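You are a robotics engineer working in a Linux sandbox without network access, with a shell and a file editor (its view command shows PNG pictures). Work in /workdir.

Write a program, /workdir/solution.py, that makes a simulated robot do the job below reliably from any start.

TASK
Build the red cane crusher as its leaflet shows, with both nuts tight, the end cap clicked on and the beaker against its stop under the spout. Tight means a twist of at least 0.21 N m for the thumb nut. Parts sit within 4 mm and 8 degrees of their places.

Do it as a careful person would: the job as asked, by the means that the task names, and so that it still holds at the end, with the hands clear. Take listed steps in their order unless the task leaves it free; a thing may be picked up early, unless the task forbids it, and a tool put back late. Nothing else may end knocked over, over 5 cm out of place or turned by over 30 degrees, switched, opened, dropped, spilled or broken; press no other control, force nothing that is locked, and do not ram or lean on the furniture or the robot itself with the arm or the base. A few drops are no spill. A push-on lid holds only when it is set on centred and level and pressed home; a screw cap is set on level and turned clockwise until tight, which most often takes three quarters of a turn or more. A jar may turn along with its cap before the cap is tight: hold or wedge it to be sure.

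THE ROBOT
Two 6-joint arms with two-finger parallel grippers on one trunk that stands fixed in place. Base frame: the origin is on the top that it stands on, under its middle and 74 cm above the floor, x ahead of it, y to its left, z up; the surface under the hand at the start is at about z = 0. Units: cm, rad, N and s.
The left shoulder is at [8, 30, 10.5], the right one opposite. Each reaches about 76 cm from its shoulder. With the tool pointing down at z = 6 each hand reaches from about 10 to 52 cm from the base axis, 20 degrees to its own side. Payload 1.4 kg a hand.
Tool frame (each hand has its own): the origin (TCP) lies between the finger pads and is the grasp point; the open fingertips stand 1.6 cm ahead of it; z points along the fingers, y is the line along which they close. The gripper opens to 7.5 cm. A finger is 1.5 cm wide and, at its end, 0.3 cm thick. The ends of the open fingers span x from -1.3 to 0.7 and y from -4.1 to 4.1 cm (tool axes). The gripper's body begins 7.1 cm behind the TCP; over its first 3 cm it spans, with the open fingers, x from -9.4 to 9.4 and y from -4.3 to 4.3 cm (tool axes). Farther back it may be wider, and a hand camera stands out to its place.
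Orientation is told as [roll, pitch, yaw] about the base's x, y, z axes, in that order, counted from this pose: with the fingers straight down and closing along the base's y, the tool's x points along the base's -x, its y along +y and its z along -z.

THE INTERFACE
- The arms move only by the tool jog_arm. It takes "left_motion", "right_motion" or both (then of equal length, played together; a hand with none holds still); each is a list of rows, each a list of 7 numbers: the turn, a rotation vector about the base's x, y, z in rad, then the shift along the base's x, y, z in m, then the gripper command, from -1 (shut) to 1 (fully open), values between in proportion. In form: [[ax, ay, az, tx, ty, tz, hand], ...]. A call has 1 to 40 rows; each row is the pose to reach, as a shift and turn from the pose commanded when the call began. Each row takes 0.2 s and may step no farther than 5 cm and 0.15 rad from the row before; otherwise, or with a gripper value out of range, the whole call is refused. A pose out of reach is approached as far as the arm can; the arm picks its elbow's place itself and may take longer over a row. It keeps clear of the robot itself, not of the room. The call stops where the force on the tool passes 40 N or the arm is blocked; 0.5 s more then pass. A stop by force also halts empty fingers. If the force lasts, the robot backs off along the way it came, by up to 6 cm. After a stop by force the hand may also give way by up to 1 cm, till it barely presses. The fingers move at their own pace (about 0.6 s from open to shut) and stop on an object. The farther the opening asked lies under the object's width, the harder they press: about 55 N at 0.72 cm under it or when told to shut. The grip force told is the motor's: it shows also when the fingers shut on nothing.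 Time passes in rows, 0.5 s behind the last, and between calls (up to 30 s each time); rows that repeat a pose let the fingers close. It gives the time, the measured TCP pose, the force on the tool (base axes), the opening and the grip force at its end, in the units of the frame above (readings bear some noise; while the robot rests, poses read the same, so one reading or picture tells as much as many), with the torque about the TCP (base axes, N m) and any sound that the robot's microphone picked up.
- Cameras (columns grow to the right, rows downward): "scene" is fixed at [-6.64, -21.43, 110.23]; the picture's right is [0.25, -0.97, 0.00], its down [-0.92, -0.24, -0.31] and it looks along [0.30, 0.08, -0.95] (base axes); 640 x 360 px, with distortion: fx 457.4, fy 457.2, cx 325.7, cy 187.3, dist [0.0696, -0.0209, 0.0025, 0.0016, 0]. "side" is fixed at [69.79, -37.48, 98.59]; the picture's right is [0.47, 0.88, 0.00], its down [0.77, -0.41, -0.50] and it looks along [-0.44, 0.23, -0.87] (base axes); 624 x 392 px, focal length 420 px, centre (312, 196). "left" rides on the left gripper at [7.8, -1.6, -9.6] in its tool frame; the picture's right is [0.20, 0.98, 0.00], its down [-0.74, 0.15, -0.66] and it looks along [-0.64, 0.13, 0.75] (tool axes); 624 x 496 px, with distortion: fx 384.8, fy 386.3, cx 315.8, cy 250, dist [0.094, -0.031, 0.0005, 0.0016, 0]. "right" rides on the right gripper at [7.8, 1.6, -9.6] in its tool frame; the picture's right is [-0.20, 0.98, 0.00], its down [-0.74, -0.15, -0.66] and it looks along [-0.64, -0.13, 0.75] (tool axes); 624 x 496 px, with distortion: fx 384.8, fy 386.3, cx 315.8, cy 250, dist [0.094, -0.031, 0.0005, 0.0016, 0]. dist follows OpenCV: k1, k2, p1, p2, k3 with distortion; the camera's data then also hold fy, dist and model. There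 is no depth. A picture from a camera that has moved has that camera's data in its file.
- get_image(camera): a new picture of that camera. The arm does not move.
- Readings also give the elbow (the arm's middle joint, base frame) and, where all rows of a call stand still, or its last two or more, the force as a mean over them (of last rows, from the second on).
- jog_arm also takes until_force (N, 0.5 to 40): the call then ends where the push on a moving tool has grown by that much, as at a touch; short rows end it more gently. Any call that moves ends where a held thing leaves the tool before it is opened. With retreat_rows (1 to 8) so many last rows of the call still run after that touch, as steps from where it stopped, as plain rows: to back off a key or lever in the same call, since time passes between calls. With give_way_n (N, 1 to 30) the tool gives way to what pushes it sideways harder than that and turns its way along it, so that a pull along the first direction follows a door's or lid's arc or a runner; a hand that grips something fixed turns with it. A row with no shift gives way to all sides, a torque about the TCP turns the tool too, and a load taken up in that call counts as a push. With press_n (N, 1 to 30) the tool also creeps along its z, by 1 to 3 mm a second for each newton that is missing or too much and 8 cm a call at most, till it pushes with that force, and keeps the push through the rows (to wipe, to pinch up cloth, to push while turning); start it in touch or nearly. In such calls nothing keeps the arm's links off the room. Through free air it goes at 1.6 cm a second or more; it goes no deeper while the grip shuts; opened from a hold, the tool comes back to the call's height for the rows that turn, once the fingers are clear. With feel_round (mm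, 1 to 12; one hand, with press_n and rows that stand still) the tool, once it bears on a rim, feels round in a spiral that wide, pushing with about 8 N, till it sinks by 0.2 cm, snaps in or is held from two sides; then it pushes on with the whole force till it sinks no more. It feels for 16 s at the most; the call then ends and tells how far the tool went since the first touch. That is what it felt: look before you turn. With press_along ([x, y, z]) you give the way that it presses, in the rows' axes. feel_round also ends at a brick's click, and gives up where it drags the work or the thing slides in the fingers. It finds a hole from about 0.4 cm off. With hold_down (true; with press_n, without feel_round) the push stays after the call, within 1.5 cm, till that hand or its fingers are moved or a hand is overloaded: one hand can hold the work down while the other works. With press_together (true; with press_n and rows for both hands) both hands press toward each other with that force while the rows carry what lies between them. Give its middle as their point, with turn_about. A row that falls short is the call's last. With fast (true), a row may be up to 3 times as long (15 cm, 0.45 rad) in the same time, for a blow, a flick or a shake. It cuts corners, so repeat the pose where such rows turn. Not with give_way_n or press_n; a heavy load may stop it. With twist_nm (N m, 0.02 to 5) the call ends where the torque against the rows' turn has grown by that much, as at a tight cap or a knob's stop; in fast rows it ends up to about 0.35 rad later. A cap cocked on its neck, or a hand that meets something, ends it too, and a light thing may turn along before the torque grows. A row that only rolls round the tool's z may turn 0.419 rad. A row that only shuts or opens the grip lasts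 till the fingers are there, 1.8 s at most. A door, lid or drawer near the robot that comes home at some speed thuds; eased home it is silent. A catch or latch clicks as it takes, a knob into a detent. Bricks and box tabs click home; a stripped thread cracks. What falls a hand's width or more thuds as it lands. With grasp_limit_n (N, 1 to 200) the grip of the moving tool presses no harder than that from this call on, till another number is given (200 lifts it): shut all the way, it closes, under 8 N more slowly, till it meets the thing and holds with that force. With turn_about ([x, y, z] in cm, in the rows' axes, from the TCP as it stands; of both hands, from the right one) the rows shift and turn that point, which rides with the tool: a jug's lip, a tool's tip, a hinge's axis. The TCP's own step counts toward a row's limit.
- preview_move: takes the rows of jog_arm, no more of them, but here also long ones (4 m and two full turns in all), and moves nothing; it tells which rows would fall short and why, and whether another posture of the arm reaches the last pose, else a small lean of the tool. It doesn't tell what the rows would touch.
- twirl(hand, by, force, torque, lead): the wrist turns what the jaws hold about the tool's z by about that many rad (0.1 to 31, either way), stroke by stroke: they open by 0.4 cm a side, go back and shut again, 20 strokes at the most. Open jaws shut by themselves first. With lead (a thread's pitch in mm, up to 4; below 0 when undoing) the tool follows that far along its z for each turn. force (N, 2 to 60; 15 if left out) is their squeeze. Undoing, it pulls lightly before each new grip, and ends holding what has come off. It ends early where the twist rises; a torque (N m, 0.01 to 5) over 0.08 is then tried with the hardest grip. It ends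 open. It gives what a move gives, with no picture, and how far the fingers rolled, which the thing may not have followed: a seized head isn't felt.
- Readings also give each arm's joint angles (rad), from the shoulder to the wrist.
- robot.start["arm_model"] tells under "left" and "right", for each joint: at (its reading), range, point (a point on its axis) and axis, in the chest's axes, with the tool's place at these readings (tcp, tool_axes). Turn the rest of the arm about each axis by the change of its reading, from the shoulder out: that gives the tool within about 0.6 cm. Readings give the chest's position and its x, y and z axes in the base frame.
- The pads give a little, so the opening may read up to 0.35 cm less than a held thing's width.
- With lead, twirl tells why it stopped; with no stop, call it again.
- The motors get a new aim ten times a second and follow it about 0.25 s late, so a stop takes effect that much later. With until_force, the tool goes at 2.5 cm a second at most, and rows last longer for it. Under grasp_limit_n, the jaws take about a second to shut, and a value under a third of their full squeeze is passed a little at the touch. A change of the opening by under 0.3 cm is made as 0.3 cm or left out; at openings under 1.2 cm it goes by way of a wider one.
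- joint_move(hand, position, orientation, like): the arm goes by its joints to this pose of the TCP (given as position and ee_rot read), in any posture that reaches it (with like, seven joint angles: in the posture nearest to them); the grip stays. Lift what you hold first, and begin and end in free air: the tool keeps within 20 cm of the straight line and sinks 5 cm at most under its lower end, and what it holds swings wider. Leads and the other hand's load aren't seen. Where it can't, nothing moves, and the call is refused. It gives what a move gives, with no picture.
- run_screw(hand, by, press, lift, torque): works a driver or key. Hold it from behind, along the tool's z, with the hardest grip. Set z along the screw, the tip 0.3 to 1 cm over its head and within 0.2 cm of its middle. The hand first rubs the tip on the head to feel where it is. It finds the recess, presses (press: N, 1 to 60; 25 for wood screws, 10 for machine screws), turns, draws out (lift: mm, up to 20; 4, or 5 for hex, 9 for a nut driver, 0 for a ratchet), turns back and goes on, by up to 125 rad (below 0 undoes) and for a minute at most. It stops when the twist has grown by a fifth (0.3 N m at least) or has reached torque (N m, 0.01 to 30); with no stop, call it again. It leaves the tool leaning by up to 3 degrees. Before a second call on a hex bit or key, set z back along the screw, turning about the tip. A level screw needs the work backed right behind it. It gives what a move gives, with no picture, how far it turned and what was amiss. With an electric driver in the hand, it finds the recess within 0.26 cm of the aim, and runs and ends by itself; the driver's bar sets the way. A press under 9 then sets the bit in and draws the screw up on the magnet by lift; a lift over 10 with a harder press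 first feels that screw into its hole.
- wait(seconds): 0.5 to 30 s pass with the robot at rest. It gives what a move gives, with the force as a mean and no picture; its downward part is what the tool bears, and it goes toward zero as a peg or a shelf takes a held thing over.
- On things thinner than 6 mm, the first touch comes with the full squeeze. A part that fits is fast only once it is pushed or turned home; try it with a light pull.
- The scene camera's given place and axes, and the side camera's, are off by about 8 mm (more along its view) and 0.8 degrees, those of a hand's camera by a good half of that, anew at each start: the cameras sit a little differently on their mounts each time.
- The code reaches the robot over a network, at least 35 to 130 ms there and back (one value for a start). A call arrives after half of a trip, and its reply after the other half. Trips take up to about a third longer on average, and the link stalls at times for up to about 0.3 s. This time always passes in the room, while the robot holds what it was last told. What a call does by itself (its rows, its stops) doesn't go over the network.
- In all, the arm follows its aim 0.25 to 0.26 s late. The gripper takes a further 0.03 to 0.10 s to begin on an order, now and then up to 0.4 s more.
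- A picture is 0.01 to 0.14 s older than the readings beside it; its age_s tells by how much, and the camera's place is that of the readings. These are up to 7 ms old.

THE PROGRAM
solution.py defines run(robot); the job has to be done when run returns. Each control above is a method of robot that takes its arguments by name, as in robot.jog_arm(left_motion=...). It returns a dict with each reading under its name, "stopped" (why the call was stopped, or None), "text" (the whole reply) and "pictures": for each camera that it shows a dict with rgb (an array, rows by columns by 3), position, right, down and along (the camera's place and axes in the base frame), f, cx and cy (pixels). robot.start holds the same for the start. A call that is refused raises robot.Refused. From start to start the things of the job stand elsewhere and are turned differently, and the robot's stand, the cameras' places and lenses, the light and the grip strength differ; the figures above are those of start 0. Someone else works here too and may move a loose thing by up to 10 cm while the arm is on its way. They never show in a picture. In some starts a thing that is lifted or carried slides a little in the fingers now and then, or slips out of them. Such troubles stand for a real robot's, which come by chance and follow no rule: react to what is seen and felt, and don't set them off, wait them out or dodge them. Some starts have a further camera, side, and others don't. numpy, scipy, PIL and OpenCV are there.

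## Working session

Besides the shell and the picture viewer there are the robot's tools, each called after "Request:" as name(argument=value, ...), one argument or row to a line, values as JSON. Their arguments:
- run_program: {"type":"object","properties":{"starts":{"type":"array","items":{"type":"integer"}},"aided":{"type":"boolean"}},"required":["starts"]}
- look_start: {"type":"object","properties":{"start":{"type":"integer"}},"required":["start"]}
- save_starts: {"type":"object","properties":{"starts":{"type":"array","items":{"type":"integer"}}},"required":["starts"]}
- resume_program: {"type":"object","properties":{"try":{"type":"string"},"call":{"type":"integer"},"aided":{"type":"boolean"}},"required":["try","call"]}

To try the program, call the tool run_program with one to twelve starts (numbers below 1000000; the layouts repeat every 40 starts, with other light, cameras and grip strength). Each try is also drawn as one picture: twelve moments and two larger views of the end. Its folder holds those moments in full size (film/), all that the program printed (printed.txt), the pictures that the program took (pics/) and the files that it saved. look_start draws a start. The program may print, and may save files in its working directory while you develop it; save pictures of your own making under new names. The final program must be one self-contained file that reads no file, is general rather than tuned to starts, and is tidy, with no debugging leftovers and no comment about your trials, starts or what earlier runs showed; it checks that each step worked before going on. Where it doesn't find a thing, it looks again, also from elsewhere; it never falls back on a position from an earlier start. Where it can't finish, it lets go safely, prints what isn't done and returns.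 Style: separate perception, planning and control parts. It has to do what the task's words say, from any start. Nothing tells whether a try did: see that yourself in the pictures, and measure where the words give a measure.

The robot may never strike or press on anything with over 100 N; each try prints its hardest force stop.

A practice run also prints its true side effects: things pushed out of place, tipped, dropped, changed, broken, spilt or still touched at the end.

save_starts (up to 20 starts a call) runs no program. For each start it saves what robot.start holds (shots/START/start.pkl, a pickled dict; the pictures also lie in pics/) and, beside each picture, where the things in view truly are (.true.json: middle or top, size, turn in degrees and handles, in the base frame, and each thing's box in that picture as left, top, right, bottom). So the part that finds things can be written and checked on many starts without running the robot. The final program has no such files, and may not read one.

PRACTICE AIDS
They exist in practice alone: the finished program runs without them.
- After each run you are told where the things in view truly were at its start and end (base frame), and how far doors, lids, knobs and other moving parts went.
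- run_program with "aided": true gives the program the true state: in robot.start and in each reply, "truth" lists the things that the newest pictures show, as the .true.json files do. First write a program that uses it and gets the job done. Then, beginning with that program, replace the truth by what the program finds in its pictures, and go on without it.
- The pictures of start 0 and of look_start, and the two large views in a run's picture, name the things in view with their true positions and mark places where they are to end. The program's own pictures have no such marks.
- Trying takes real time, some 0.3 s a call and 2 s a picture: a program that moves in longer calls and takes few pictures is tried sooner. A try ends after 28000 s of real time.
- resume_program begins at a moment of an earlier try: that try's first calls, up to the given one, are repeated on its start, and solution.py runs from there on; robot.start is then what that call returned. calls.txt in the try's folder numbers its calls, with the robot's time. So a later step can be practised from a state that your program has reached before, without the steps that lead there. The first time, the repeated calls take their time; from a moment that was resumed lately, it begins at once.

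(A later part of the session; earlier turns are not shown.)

View /workdir/tmp/a.png

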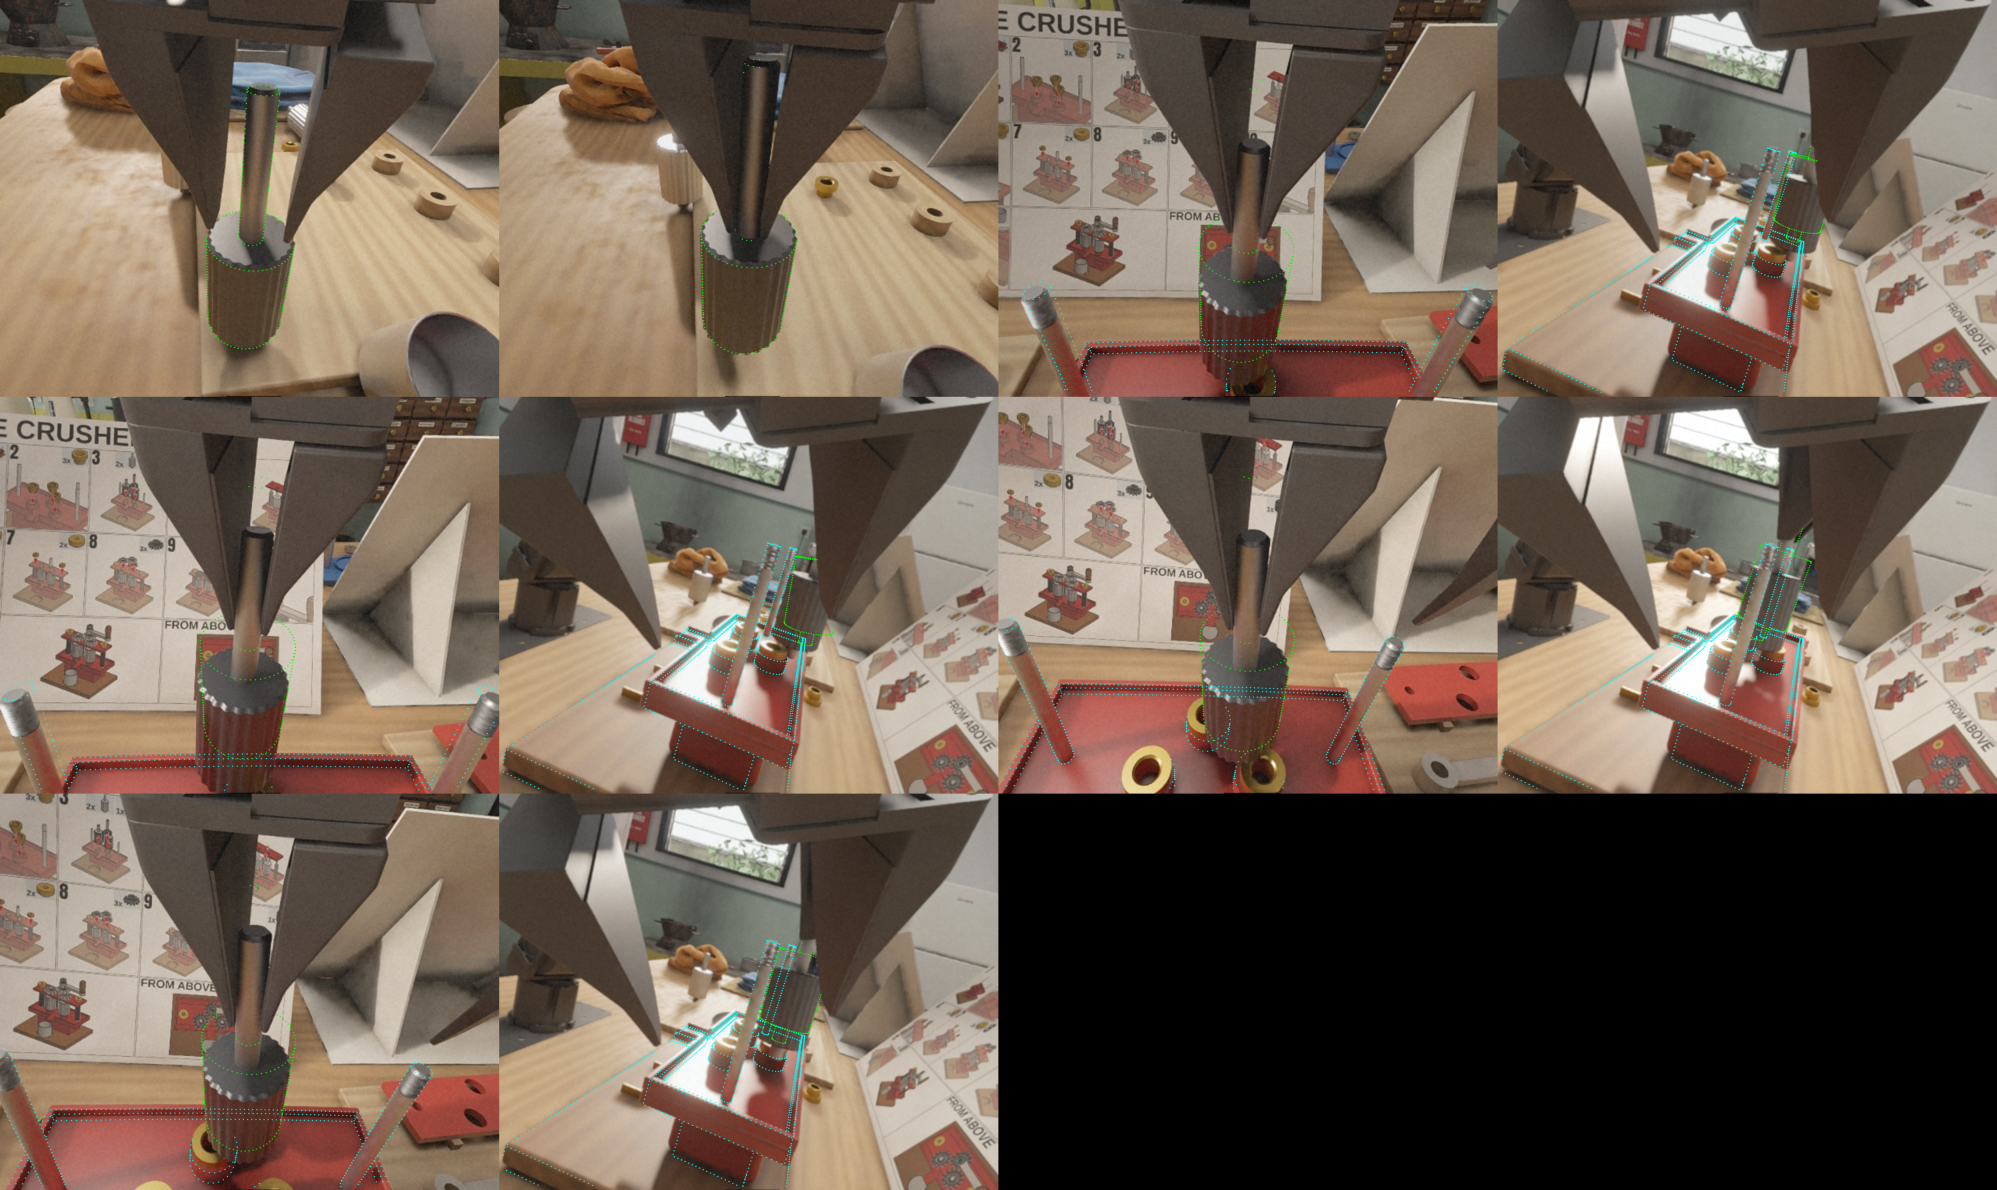

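```bash
cd /workdir && python3 dev/endview.py 045 110 111 112 113 114 115 116 118; cat dev/endview.py
```

```text
# endview.py RUN [starts] : the last two close pictures of the crusher's top in each try -> tmp/a.png
import sys,glob,json,os,cv2,numpy as np
sys.path.insert(0,'/workdir/tmp')
from mont import mont
def base(s):
    for f in glob.glob(f'/workdir/shots/{s%40}/**/*.true.json',recursive=True):
        T=json.load(open(f));T=T if isinstance(T,list) else T.get('things',[])
        for t in T:
            if t['name']=='crusher base': return np.array(t['centre'][:2])+(np.array([3,-1.5]) if s%40==12 else 0),np.radians(t['yaw'])
ims=[]
for d in sorted(glob.glob(f'/workdir/runs/{sys.argv[1]}_start*'),key=lambda d:int(d.split('start')[-1])):
    s=int(d.split('start')[-1])
    if len(sys.argv)>2 and str(s) not in sys.argv[2:]: continue
    c,a=base(s);P=np.r_[c+3.5*np.array([-np.sin(a),np.cos(a)]),19.5];got=[]
    for f in sorted(glob.glob(d+'/pics/*.png'),key=lambda f:-int(os.path.basename(f).split('_')[0]))[:40]:
        j=json.load(open(f[:-3]+'json'));v=P-j['position'];z=v@j['along']
        if z<15 or v[2]>-4: continue
        u=np.array([v@j['right'],v@j['down']])/z*j['f']+[j['cx'],j['cy']]
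        if not(110<u[0]<514 and 70<u[1]<330): continue
        up=-np.array([j['right'][2],j['down'][2]]);up=up/np.linalg.norm(up) if np.linalg.norm(up)>.3 else np.array([0,-1.])
        k=380/(25*j['f']/z);R=k*np.array([[up[1],-up[0]],up]);A=np.c_[R,[190,150]-R@u]
        im=cv2.warpAffine((255*(cv2.imread(f)/255.)**.75).astype(np.uint8),A,(380,300),flags=cv2.INTER_CUBIC)
        cv2.putText(im,'%d: %s'%(s,os.path.basename(f).split('_')[0]),(5,22),0,.7,(0,255,255),2);got.append(im)
        if len(got)==2: break
    ims+=got+[np.zeros((300,380,3),np.uint8)]*(2-len(got))
mont(ims,4,'/workdir/tmp/a.png')
```

View /workdir/tmp/a.png

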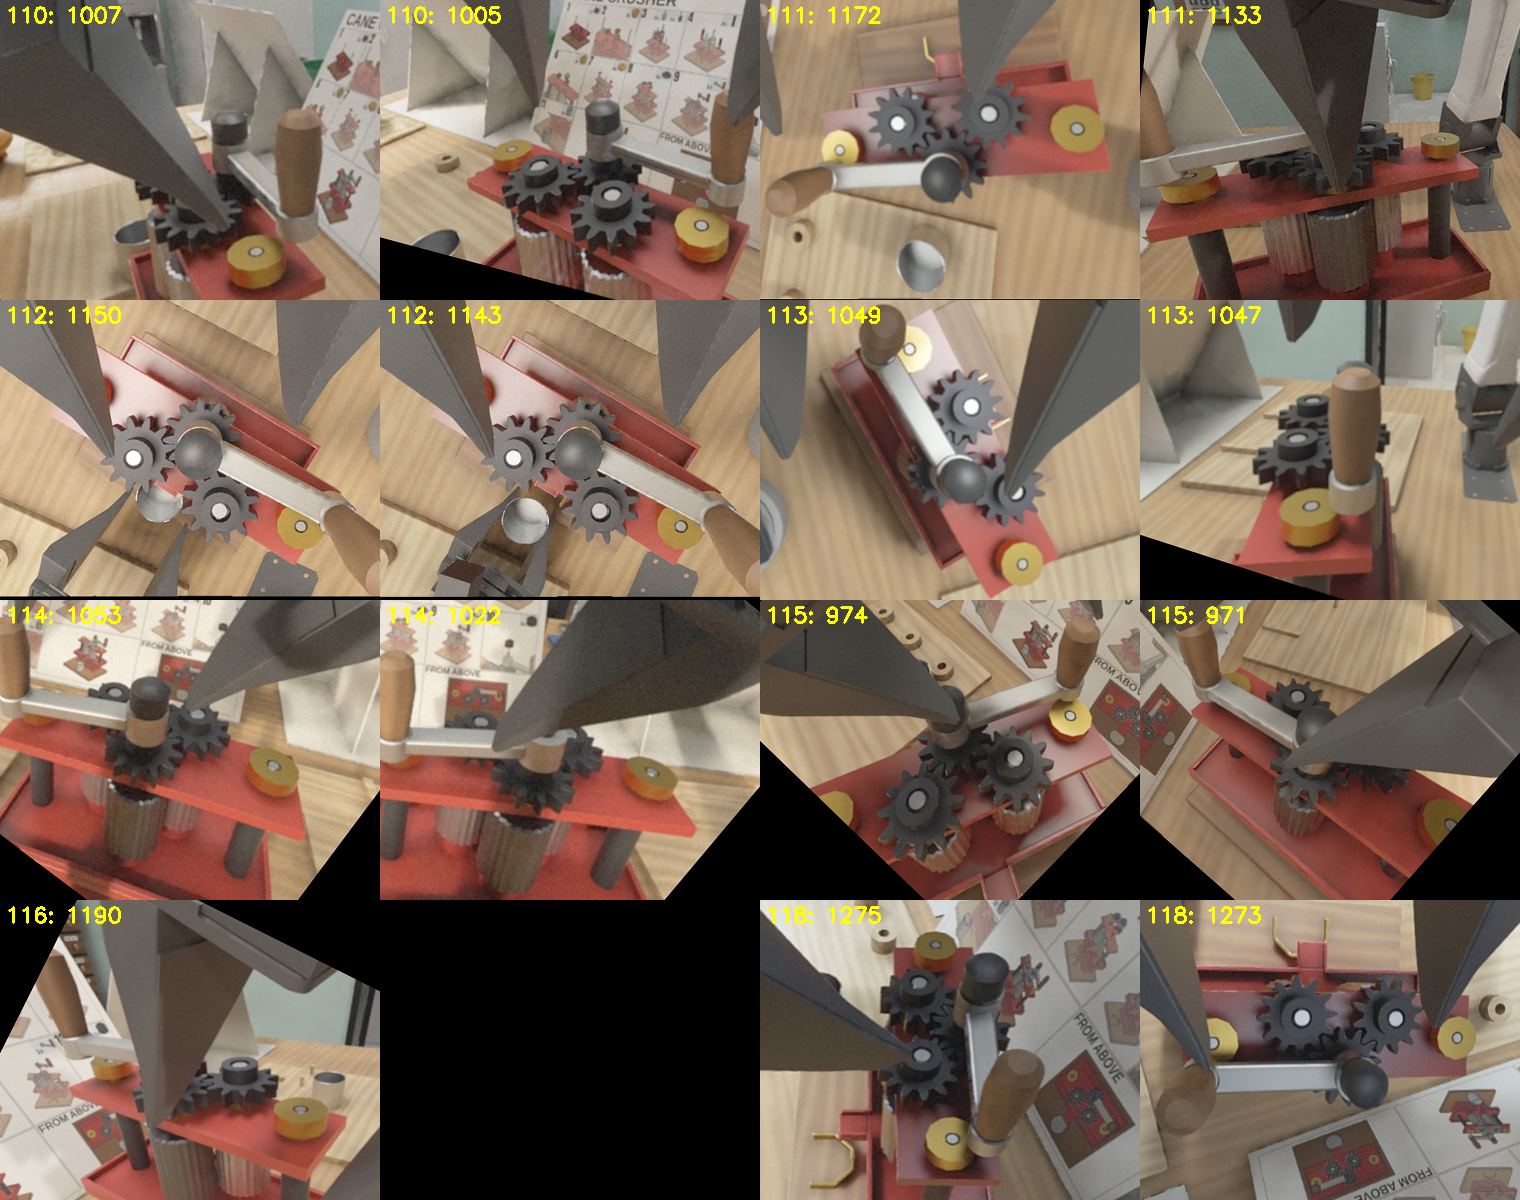

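```bash
cd /workdir && cat > tmp/s4.py <<'E'
import re,glob,numpy as np,collections
np.set_printoptions(precision=2,suppress=True,linewidth=200)
H=collections.defaultdict(list);M=collections.defaultdict(list);big=[]
for f in sorted(glob.glob('/workdir/runs/04[0-3]_start*/log.txt')+glob.glob('/workdir/runs/03[5-9]_start*/log.txt')):
    kind=None;L=open(f).read().replace('\n ',' ').split('\n');n=0
    for i,l in enumerate(L):
        if l.startswith('LEG'): kind=re.match(r'LEG \d+ (.*?) (left|right)',l).group(1);n=0
        m=re.match(r'hold (\S+) \[(.*?)\] (\d)',l)
        if m:
            fit=float(m.group(1));st=np.array(m.group(2).split(),float);H[kind].append(fit);n+=1
            if np.linalg.norm(st[3:])>.6 and n>1 or fit<.35: big.append((f.split('/')[-2],i,kind,n,fit,st,m.group(3)))
        if l.startswith('measure') and 'held' in l:
            h=[(float(a),int(b)) for a,b in re.findall(r'held \w (\S+?)/(\d+)',l)];nxt=L[i+1]
            if not any(x.startswith('hold') and x.strip().split('v')[0].strip().endswith('2') for x in L[i+1:i+2]): M[kind].append(sum(a*(b+2) for a,b in h)/(sum(b for a,b in h)+2))
for k,v in H.items(): print('%-11s'%k,len(v),'hold',np.percentile(v,[0,.5,1,2,5,10,50]),'both',len(M[k]),np.percentile(M[k],[0,.5,1,2,5,10,50]))
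print(len(big))
for b in big:
    if 'roll' in b[2] or b[2] in('sleeve','crank','top plate'): print(*b)
E
python3 tmp/s4.py | cut -c1-150 | head -90
```

```text
bush        938 hold [-0.08  0.06  0.14  0.21  0.31  0.46  0.73] both 434 [0.02 0.23 0.24 0.26 0.37 0.45 0.63]
long roll   117 hold [0.26 0.27 0.27 0.28 0.3  0.35 0.66] both 57 [0.19 0.2  0.2  0.21 0.26 0.52 0.67]
short roll  216 hold [0.07 0.29 0.31 0.33 0.38 0.43 0.63] both 94 [0.38 0.4  0.42 0.49 0.52 0.55 0.63]
sleeve      187 hold [0.49 0.63 0.67 0.76 0.78 0.8  0.92] both 96 [0.72 0.72 0.73 0.76 0.79 0.82 0.92]
top plate   331 hold [0.43 0.45 0.46 0.48 0.53 0.59 0.84] both 235 [0.78 0.81 0.82 0.83 0.85 0.86 0.92]
thumb nut   209 hold [0.07 0.12 0.3  0.33 0.63 0.73 0.85] both 117 [0.61 0.63 0.64 0.65 0.67 0.71 0.79]
gear        416 hold [0.18 0.22 0.25 0.26 0.28 0.3  0.71] both 222 [0.21 0.22 0.22 0.23 0.25 0.27 0.6 ]
crank       123 hold [0.2  0.21 0.23 0.25 0.26 0.28 0.54] both 45 [0.26 0.27 0.27 0.28 0.3  0.35 0.57]
end cap     118 hold [0.57 0.59 0.61 0.61 0.75 0.76 0.86] both 60 [0.52 0.53 0.54 0.57 0.64 0.7  0.82]
beaker      106 hold [0.49 0.49 0.49 0.53 0.56 0.61 0.72] both 57 [0.46 0.46 0.47 0.49 0.56 0.59 0.68]
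204
036_start46 670 crank 2 0.34 [ 0.18  0.13 -0.12  0.01 -0.01 -0.01] 1
036_start49 138 short roll 1 0.07 [ 0.08 -0.39  0.14 -0.03  0.01 -0.02] 1
036_start49 142 short roll 2 0.63 [-0.08 35.81 -0.07  3.91  0.02  3.83] 1
036_start49 521 crank 2 0.32 [-0.07  0.23  0.09  0.05  0.   -0.05] 1
036_start50 141 short roll 1 0.31 [ 0.2   0.68 -0.09 -0.08 -0.02 -0.02] 1
036_start50 143 short roll 2 0.34 [-0.13  0.92  0.07 -0.09  0.03 -0.07] 1
036_start50 209 top plate 2 0.78 [ 0.91 -2.23 -0.28  0.5  -0.03  0.36] 1
036_start50 484 crank 1 0.27 [-0.23 -0.06 -0.08  0.01  0.01 -0.  ] 1
036_start50 486 crank 2 0.26 [-0.08  0.13 -0.04  0.01  0.03  0.04] 1
036_start50 488 crank 3 0.3 [-0.29 -0.25  0.13  0.    0.02 -0.03] 2
036_start50 510 crank 1 0.29 [ 0.25  0.09 -0.33  0.07 -0.01  0.02] 1
036_start50 512 crank 2 0.33 [ 0.22 -0.25 -0.02 -0.   -0.01  0.01] 1
036_start51 114 short roll 1 0.29 [ 0.75  0.55 -0.36 -0.15 -0.04 -0.01] 1
036_start53 496 crank 1 0.32 [ 0.21  0.42 -0.38 -0.01  0.   -0.03] 1
036_start54 541 crank 1 0.28 [-0.33  0.09  0.    0.06  0.03 -0.03] 1
036_start54 543 crank 2 0.25 [-0.26 -0.06 -0.01  0.01  0.01 -0.02] 1
037_start56 550 crank 2 0.29 [-0.16 -0.24 -0.26 -0.    0.02 -0.01] 1
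037_start56 552 crank 3 0.34 [ 0.15 -0.05  0.7   0.01  0.   -0.01] 2
037_start57 526 crank 1 0.22 [ 0.02  0.08  0.51  0.   -0.01 -0.02] 1
037_start57 528 crank 2 0.26 [-0.02  0.5   0.59  0.1   0.02  0.  ] 1
037_start63 487 crank 1 0.34 [ 0.23  0.34  0.15  0.03 -0.03 -0.05] 1
037_start63 491 crank 2 0.34 [-0.16  0.08 -0.    0.03  0.01 -0.02] 1
039_start60 118 long roll 3 0.8 [ 0.03  5.66 -0.02  0.62 -0.   -0.34] 1
039_start60 224 top plate 2 0.97 [ 0.23 -0.63 -0.28  0.25 -0.    0.65] 1
039_start67 273 top plate 14 0.72 [-0.11 -5.75 -0.03  0.1   0.    0.67] 1
039_start88 452 crank 1 0.32 [ 0.11  0.14 -0.57  0.01  0.02 -0.04] 1
039_start88 467 crank 1 0.26 [ 0.09 -0.   -0.41  0.03  0.01  0.04] 1
039_start88 469 crank 2 0.33 [-0.06  0.1   0.03  0.04  0.01 -0.04] 1
039_start88 471 crank 3 0.33 [ 0.01  0.04  0.21  0.01  0.   -0.02] 2
039_start91 589 crank 1 0.26 [-0.15 -0.36 -0.04 -0.09  0.03 -0.01] 1
039_start91 592 crank 2 0.31 [-0.19  0.02  0.1  -0.01  0.02  0.01] 1
039_start91 594 crank 3 0.33 [ 0.1  -0.05 -0.09 -0.01 -0.    0.01] 2
042_start67 534 crank 1 0.31 [-0.34 -0.36 -0.2  -0.14 -0.03 -0.12] 1
042_start67 536 crank 2 0.3 [-0.04  0.15  0.01  0.01 -0.    0.02] 1
042_start69 118 long roll 1 0.29 [ 0.64  0.34 -0.31 -0.16 -0.07 -0.12] 1
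042_start69 120 long roll 2 0.32 [ 0.22 -0.35 -0.11 -0.06 -0.02  0.02] 1
042_start69 122 long roll 3 0.32 [ 0.02 -0.13 -0.01 -0.02 -0.    0.03] 2
042_start69 129 long roll 5 0.74 [-0.46 13.28  0.29  0.68  0.03 -0.23] 2
042_start69 151 short roll 2 0.33 [ 0.03 -0.16 -0.01 -0.03 -0.01 -0.03] 1
042_start69 169 short roll 1 0.34 [ 0.33  1.18 -0.17 -0.16 -0.07 -0.05] 1
042_start69 173 short roll 3 0.65 [-0.05  6.85  0.04  0.52 -0.   -0.4 ] 2
042_start72 116 long roll 1 0.28 [-0.24  0.2   0.57 -0.07 -0.02  0.07] 1
042_start72 118 long roll 2 0.32 [-0.04 -0.42  0.09 -0.01  0.01  0.02] 1
042_start72 120 long roll 3 0.32 [ 0.01 -0.19 -0.01 -0.02 -0.01  0.02] 2
042_start72 125 long roll 4 0.3 [ 0.03  1.23 -0.08 -0.11  0.03  0.01] 1
042_start72 127 long roll 5 0.28 [-0.01 -0.35  0.02 -0.05  0.    0.05] 2
042_start72 131 long roll 6 0.33 [ 0.02  0.38 -0.03 -0.01  0.    0.  ] 1
042_start72 133 long roll 7 0.26 [ 0.    0.05 -0.   -0.01  0.    0.  ] 2
042_start72 138 long roll 8 0.29 [ 0.02 -0.09 -0.05 -0.01 -0.01  0.02] 1
042_start72 140 long roll 9 0.27 [ 0.   -0.01 -0.   -0.01 -0.   -0.01] 2
042_start72 542 crank 1 0.26 [-0.06 -0.26  0.43  0.03 -0.04 -0.02] 1
042_start72 544 crank 2 0.28 [-0.07 -0.09  0.1   0.   -0.    0.01] 1
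043_start80 569 crank 2 0.28 [-0.12  0.07  0.23 -0.03  0.01  0.04] 1
043_start82 593 crank 1 0.25 [ 0.71 -0.    0.42 -0.21 -0.02  0.  ] 1
043_start82 595 crank 2 0.26 [ 0.22  0.45  0.25 -0.05  0.01  0.07] 1
043_start82 602 crank 4 0.2 [-0.18  0.18 -0.29  0.   -0.01  0.02] 1
043_start82 609 crank 6 0.25 [-0.29  0.4   0.06  0.01  0.   -0.02] 1
043_start95 178 short roll 2 0.33 [-0.03 -0.13  0.02 -0.05  0.02  0.03] 1
```

```bash
cd /workdir && ./lg.sh 042_start72 3 4 | head -48; ./lg.sh 042_start69 3 4 | head -30; ls runs/042_start72/v*lon* runs/042_start69/v*lon* 2>/dev/null
```

```text
LEG 3 long roll left [50.14 44.39 2.14] 105.0 (0, 0, 6.4) True None 9.66
sighted long roll [-0.39 0.16 -0.05] 0.62
sighted long roll [-0.01 0.03 0.04] 0.55
at grasp [-0.05 0.07 0.03]
closed long roll -0.04 54.3
hold 0.49 [-0.03 0.25 -0.1 -0.01 0.03 -0.01] 1
put [0.12 -0.41 0.04]
plan long roll 0.6 2.4
LEG 3 long roll left [42. 23.42 2.19] 67.5 (0, 0, 5.0) False None 3.08
sighted long roll [0.02 -0.81 0.02] 0.4
sighted long roll [0. 0. 0.13] 0.43
at grasp [-0.1 0.05 -0.23]
closed long roll -0.08 57.1
hold 0.28 [-0.24 0.2 0.57 -0.07 -0.02 0.07] 1
side view 0.98 0
hold 0.32 [-0.04 -0.42 0.09 -0.01 0.01 0.02] 1
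measure l 0.72/350 r 0.66/812 held l 0.26/166 held r 0.27/139 bias [-0.14 -0.21 -0.53 0.01 -0.03 0.06] [-0.29 0.07 0.19 0.1 0.09 0.1]
 v009
hold 0.32 [0.01 -0.19 -0.01 -0.02 -0.01 0.02] 2
measure l 0.73/343 r 0.67/820 held l 0.27/166 held r 0.28/140 bias [-0.01 0.01 -0.01 0. -0.01 -0.] [-0.23 0.05 0.07 0.02 0.02 0.1]
 v010
off [0. -0.08 3.15] tilt [0.61 -1.59] yaw 100.99
to go [3.17 3.15 3.13 3.14]
peck 1.5 1.13 [0.43 -0.18 -0.] [1.1, 0.7, -1.6] 4.2
hold 0.3 [0.03 1.23 -0.08 -0.11 0.03 0.01] 1
measure l 0.59/503 r 0.65/731 held l 0.25/154 held r 0.19/131 bias [-0.02 -0.32 -0.29 0.06 0.04 0.07] [-0.27 0.01 0.18 0.06 0.09 0.06]
 v011
hold 0.28 [-0.01 -0.35 0.02 -0.05 0. 0.05] 2
measure l 0.61/507 r 0.66/732 held l 0.20/151 held r 0.18/131 bias [0.02 0.03 0.35 -0.01 -0.13 -0.01] [-0.24 0.05 -0.02 -0. 0.06 0.11]
 v012
off [-0.69 0.15 1.23] tilt [1.63 -1.5] yaw 101.76
to go [1.25 1.24 1.2 1.21]
hold 0.33 [0.02 0.38 -0.03 -0.01 0. 0.] 1
measure l 0.66/462 r 0.65/752 held l 0.24/167 held r 0.15/139 bias [0.02 -0.16 -0.1 -0.01 -0.14 0.04] [-0.37 0.08 0.19 0.04 0.08 0.15]
 v013
hold 0.26 [0. 0.05 -0. -0.01 0. 0.] 2
measure l 0.68/444 r 0.67/747 held l 0.25/149 held r 0.15/137 bias [0.03 -0.01 0.02 -0. -0.01 -0.] [-0.33 0.06 0.07 0.02 0.02 0.15]
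 v014
off [-0.61 0.1 1.76] tilt [1.43 -1.5] yaw 102.06
to go [1.78 1.77 1.73 1.74]
peck 1.5 0.78 [-0.16 0.05 0.] [1.7, 2.4, -1.2] 4.2
hold 0.29 [0.02 -0.09 -0.05 -0.01 -0.01 0.02] 1
measure l 0.50/579 r 0.66/717 held l 0.22/145 held r 0.22/130 bias [-0.1 -0.32 -0.22 0.01 -0.04 0.03] [-0.4 0.01 0.18 0.03 0.1 0.12]
 v015
hold 0.27 [0. -0.01 -0. -0.01 -0. -0.01] 2
measure l 0.55/557 r 0.68/717 held l 0.23/147 held r 0.21/131 bias [0.08 -0.08 0.1 0. -0.05 0.01] [-0.38 0.07 0.02 0.02 0.07 0.15]
 v016
off [0.19 -0.24 0.84] tilt [-0.67 0.9] yaw 102.17
LEG 3 long roll left [23.41 33.98 8.41] 22.5 (0, 0, 9.3) False None 2.23
sighted long roll [0.13 0.07 0.18] 0.79
sighted long roll [-0.05 -0.01 0.06] 0.8
at grasp [-0.43 -0.37 -0.36]
closed long roll -0.04 49.7
hold 0.29 [0.64 0.34 -0.31 -0.16 -0.07 -0.12] 1
side view 0.8 0
hold 0.32 [0.22 -0.35 -0.11 -0.06 -0.02 0.02] 1
measure l 0.58/306 r 0.67/972 held l 0.30/166 held r 0.15/82 bias [0.21 -0.03 0.38 -0.02 -0.07 0.23] [-0.36 0.19 0.04 0. 0.05 0.07]
 v008
hold 0.32 [0.02 -0.13 -0.01 -0.02 -0. 0.03] 2
measure l 0.58/310 r 0.67/977 held l 0.34/163 held r 0.13/81 bias [-0.03 -0.07 0.08 -0.05 0.01 0.01] [-0.03 0.14 -0.05 0.02 0.01 0.09]
 v009
off [0. -0.02 3.51] tilt [0.23 -0.08] yaw -59.58
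to go [3.51 3.51 3.52 3.52]
peck 1.5 1.14 [0.22 -0.33 0.] [0.9, -2.6, 3.8] 1.14
hold 0.37 [0. -0.2 -0. -0. -0. 0.02] 1
measure l 0.53/360 r 0.67/967 held l 0.40/161 held r 0.15/80 bias [0.06 -0.15 0.31 -0.06 -0.06 0.18] [-0.33 0.27 -0.09 0.01 0.08 0.11]
 v010
hold 0.74 [-0.46 13.28 0.29 0.68 0.03 -0.23] 2
measure l 0.55/364 r 0.67/967 held l 0.75/136 held r 0.78/99 bias [0.11 0.08 0.02 0.02 -0.03 0.03] [-0.16 0.05 -0.01 -0.01 0.03 0.06]
 v011
off [-0.1 0.06 0.92] tilt [10.76 -6.09] yaw -60.33
to go [0.79 0.84 1.05 1.]
slide -0.25 0.29 [0.21 -0.18 0.] [0.3, -0.6, 1.2]
measure l 0.61/525 r 0.69/1065 bias [0.15 0.17 -0.12 0.04 0.02 -0.02] [-0.37 0.22 0.02 -0.01 0.02 0.1]
 v012
VERIFY long roll 0.74 315.54 [0.03 -0.04 0.18] [-0.08 0.21] -60.09
== checkpoint 246 s04 t=547 cpu=119
real 809
runs/042_start69/v008_lon.jpg
runs/042_start69/v009_lon.jpg
runs/042_start69/v010_lon.jpg
runs/042_start69/v011_lon.jpg
runs/042_start69/v012_lon.jpg
runs/042_start72/v009_lon.jpg
runs/042_start72/v010_lon.jpg
runs/042_start72/v011_lon.jpg
runs/042_start72/v012_lon.jpg
runs/042_start72/v013_lon.jpg
runs/042_start72/v014_lon.jpg
runs/042_start72/v015_lon.jpg
runs/042_start72/v016_lon.jpg
runs/042_start72/v017_lon.jpg
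runs/042_start72/v018_lon.jpg
runs/042_start72/v019_lon.jpg
runs/042_start72/v021_lon.jpg
runs/042_start72/v022_lon.jpg
```

```bash
cd /workdir && python3 - <<'E'
import cv2,sys
sys.path.insert(0,'tmp')
from mont import mont
mont([cv2.imread(f'runs/042_start{f}_lon.jpg') for f in ('69/v009','69/v011','72/v010','72/v016')],2,'tmp/a.png',.8)
E
sed -n 195,212p src/c_shape.py; grep -n "^def _roll_shape" -A10 src/c_shape.py; grep -n "^def hand_balls" -A25 src/b_arm.py
```

```text
BASE = Kind("base", _base_shape(), fold=1, grips=[Grip((*SOCKETS[2], 8.8), 2.82, past=(0.5, 0.5))])
BUSH = Kind("bush", Shape([tube(0.87, 0, 1.1, 0.63), tube(1.25, 1.1, 1.55, 0.63, smooth=True),
                           tube(1.25, 1.1, 1.7, 0.78)], [tube(0.87, 0, 1.1), tube(1.25, 1.1, 1.7)]),
            ("brass",), (0, 180, 71, 90), 0,
            [Grip((0, 0, 1.4), 2.5, past=(0.68, 0.18)), Grip((0, 0, 0.45), 1.74, past=(0.3, 0.5), effort=0.2),
             Grip((0, 0, 1.4), 2.5, 1.3, past=(0.1, 0.1), effort=5.0)],
            ((0, 0), (71, 71), (103, 71)))
SHORT_ROLL = Kind("short roll", _roll_shape(11.3), ("grey", "black", "ribbed", "thick"), (0, 90), 0,
                  [Grip((0, 0, 5.0), 4.28, 0.0), Grip((0, 0, 6.4), 4.28, 0.4), Grip((0, 0, 9.3), 1.18, 0.0, effort=0.3),
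                   Grip((0, 0, 3.2), 4.28, 1.25, effort=6.0), Grip((0, 0, 5.6), 4.28, 1.25, effort=6.0),
                   Grip((0, 0, 2.3), 4.28, 1.25, effort=8.0), Grip((0, 0, 8.6), 1.18, effort=4.0),
                   Grip((0, 0, 10.6), 1.18, effort=4.0), Grip((0, 0, 0.6), 1.18, 1.25, effort=8.0)],
                  ((90, 90),), 0.3)
LONG_ROLL = Kind("long roll", _roll_shape(14.4), SHORT_ROLL.signs, (0, 90), 0,
                 SHORT_ROLL.grips + [Grip((0, 0, 12.0), 1.18, 0.4, effort=0.4)], ((90, 90),), 0.3)
ROLLS = (SHORT_ROLL, LONG_ROLL)
157:def _roll_shape(top):
158-    return Shape([tube(0.59, 0, 1.5), tube(2.14, 1.5, 7.4), tube(0.59, 7.4, top)], pitch=0.2)
159-
160-
161-def _gear_shape():
162-    tooth = np.array([[1.82, -0.29, 0], [2.2, -0.23, 0], [2.55, -0.09, 0]])
163-    outline = np.concatenate([carry(spin(k * np.pi / 6), np.r_[tooth, tooth[::-1] * [1, -1, 1]]) for k in range(12)])
164-    sides = list(zip(outline, np.roll(outline, -1, 0)))
165-    teeth = [block((1.7, 2.45), (-0.15, 0.15), (0, 1), smooth=True).moved(spin(k * np.pi / 6)) for k in range(12)]
166-    return Shape([tube(1.2, 1, 2, 0.63), tube(1.82, 0, 1, 0.63, smooth=True)] + teeth,
167-                 [tube(1.2, 1, 2), tube(2.55, 0, 1)], rings=[(0, 0, 0, 0.6, -1)],
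155:def hand_balls(hand, opening):
156-    """Balls (x, y, z, radius) that fill the fingers, the gripper's body and the camera, in the tool frame."""
157-    finger = FINGER_BALLS + [0, opening / 2, 0, 0]
158-    across = -SIDE[hand] * 1.8
159-    return np.r_[finger, finger * [1, -1, 1, 1], PALM_BALLS, _row_of_balls((-4.4, 0, -10), (-4.4, 0, -17), 3.3, 4),
160-                 [[-8, 0, -9.3, 1.7]], _row_of_balls((0, 0.2 * across, -12), (7, across, -11), 0.9, 6),
161-                 [[9.0, across, -10.7, 2.0]]]
162-
163-
```

View /workdir/tmp/a.png

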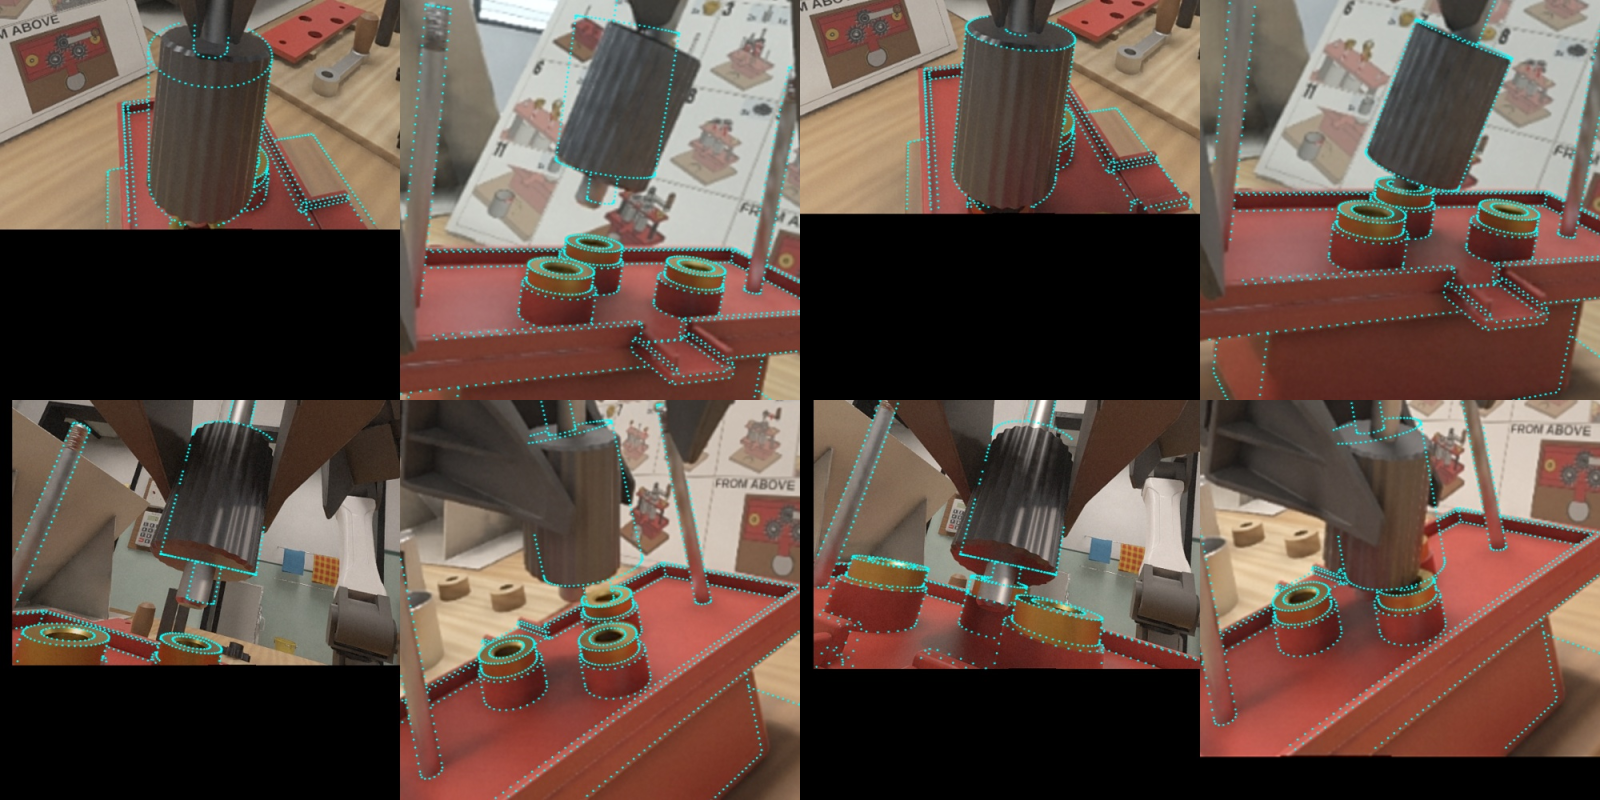

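```bash
cd /workdir && cat > tmp/s5.py <<'E'
import re,glob,numpy as np,cv2,sys
sys.path.insert(0,'/workdir/tmp')
from mont import mont
out=[];seen=set()
for f in sorted(glob.glob('/workdir/runs/04[0-3]_start*/log.txt')+glob.glob('/workdir/runs/03[5-9]_start*/log.txt')):
    kind=None;L=open(f).read().replace('\n  v','\n@v').replace('\n ',' ').split('\n')
    for i,l in enumerate(L):
        if l.startswith('LEG'): kind=re.match(r'LEG \d+ (.*?) (left|right)',l).group(1);leg=i
        if l.startswith('measure') and 'held' in l and L[i+2].startswith('off'):
            h=[(float(a),int(b)) for a,b in re.findall(r'held \w (\S+?)/(\d+)',l)];fit=sum(a*(b+2) for a,b in h)/(sum(b for a,b in h)+2)
            if fit<.36 and (f,leg) not in seen and 'roll' not in kind:
                seen.add((f,leg));g=glob.glob(f[:-7]+L[i+1][1:].strip()+'*.jpg')
                if g: out.append((kind,fit,g[0],h))
out.sort()
for o in out: print(o[0],round(o[1],2),o[2][14:],o[3])
ims=[]
for k,fit,g,h in out[::max(1,len(out)//15)][:15]:
    im=cv2.imread(g);im=cv2.copyMakeBorder(im,0,0,0,1000-im.shape[1],0)[70:430];cv2.putText(im,g[14:],(5,30),0,1,(0,255,255),2);ims.append(im)
mont(ims,3,'/workdir/tmp/a.png',.62)
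E
python3 tmp/s5.py | head -60
```

```text
bush 0.02 037_start57/v035_bus.jpg [(-0.07, 21), (0.09, 24)]
bush 0.03 043_start85/v030_bus.jpg [(0.33, 11), (-0.04, 55)]
bush 0.27 042_start71/v036_bus.jpg [(0.33, 109), (0.17, 66)]
bush 0.3 043_start78/v039_bus.jpg [(0.3, 60), (0.28, 16)]
bush 0.3 043_start33/v035_bus.jpg [(0.35, 53), (0.14, 17)]
bush 0.33 037_start57/v024_bus.jpg [(0.33, 75), (0.3, 21)]
bush 0.36 039_start67/v142_bus.jpg [(0.45, 40), (0.26, 44)]
crank 0.26 039_start91/v072_cra.jpg [(0.26, 225), (0.27, 108)]
crank 0.29 036_start50/v066_cra.jpg [(0.24, 196), (0.32, 242)]
crank 0.3 037_start56/v069_cra.jpg [(0.24, 197), (0.42, 96)]
crank 0.31 042_start68/v062_cra.jpg [(0.37, 159), (0.17, 71)]
crank 0.33 039_start88/v066_cra.jpg [(0.27, 198), (0.45, 87)]
gear 0.22 037_start57/v070_gea.jpg [(0.27, 211), (0.1, 99)]
gear 0.23 037_start66/v057_gea.jpg [(0.22, 219), (0.25, 108)]
gear 0.23 037_start66/v051_gea.jpg [(0.24, 218), (0.21, 102)]
gear 0.25 036_start46/v072_gea.jpg [(0.23, 216), (0.28, 102)]
gear 0.25 042_start62/v076_gea.jpg [(0.22, 227), (0.31, 98)]
gear 0.26 043_start82/v064_gea.jpg [(0.24, 229), (0.29, 103)]
gear 0.26 036_start51/v061_gea.jpg [(0.26, 207), (0.25, 95)]
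gear 0.26 037_start64/v059_gea.jpg [(0.28, 213), (0.21, 95)]
gear 0.27 042_start62/v072_gea.jpg [(0.29, 225), (0.22, 84)]
gear 0.28 042_start76/v058_gea.jpg [(0.24, 246), (0.37, 93)]
gear 0.28 039_start70/v057_gea.jpg [(0.21, 218), (0.41, 112)]
```

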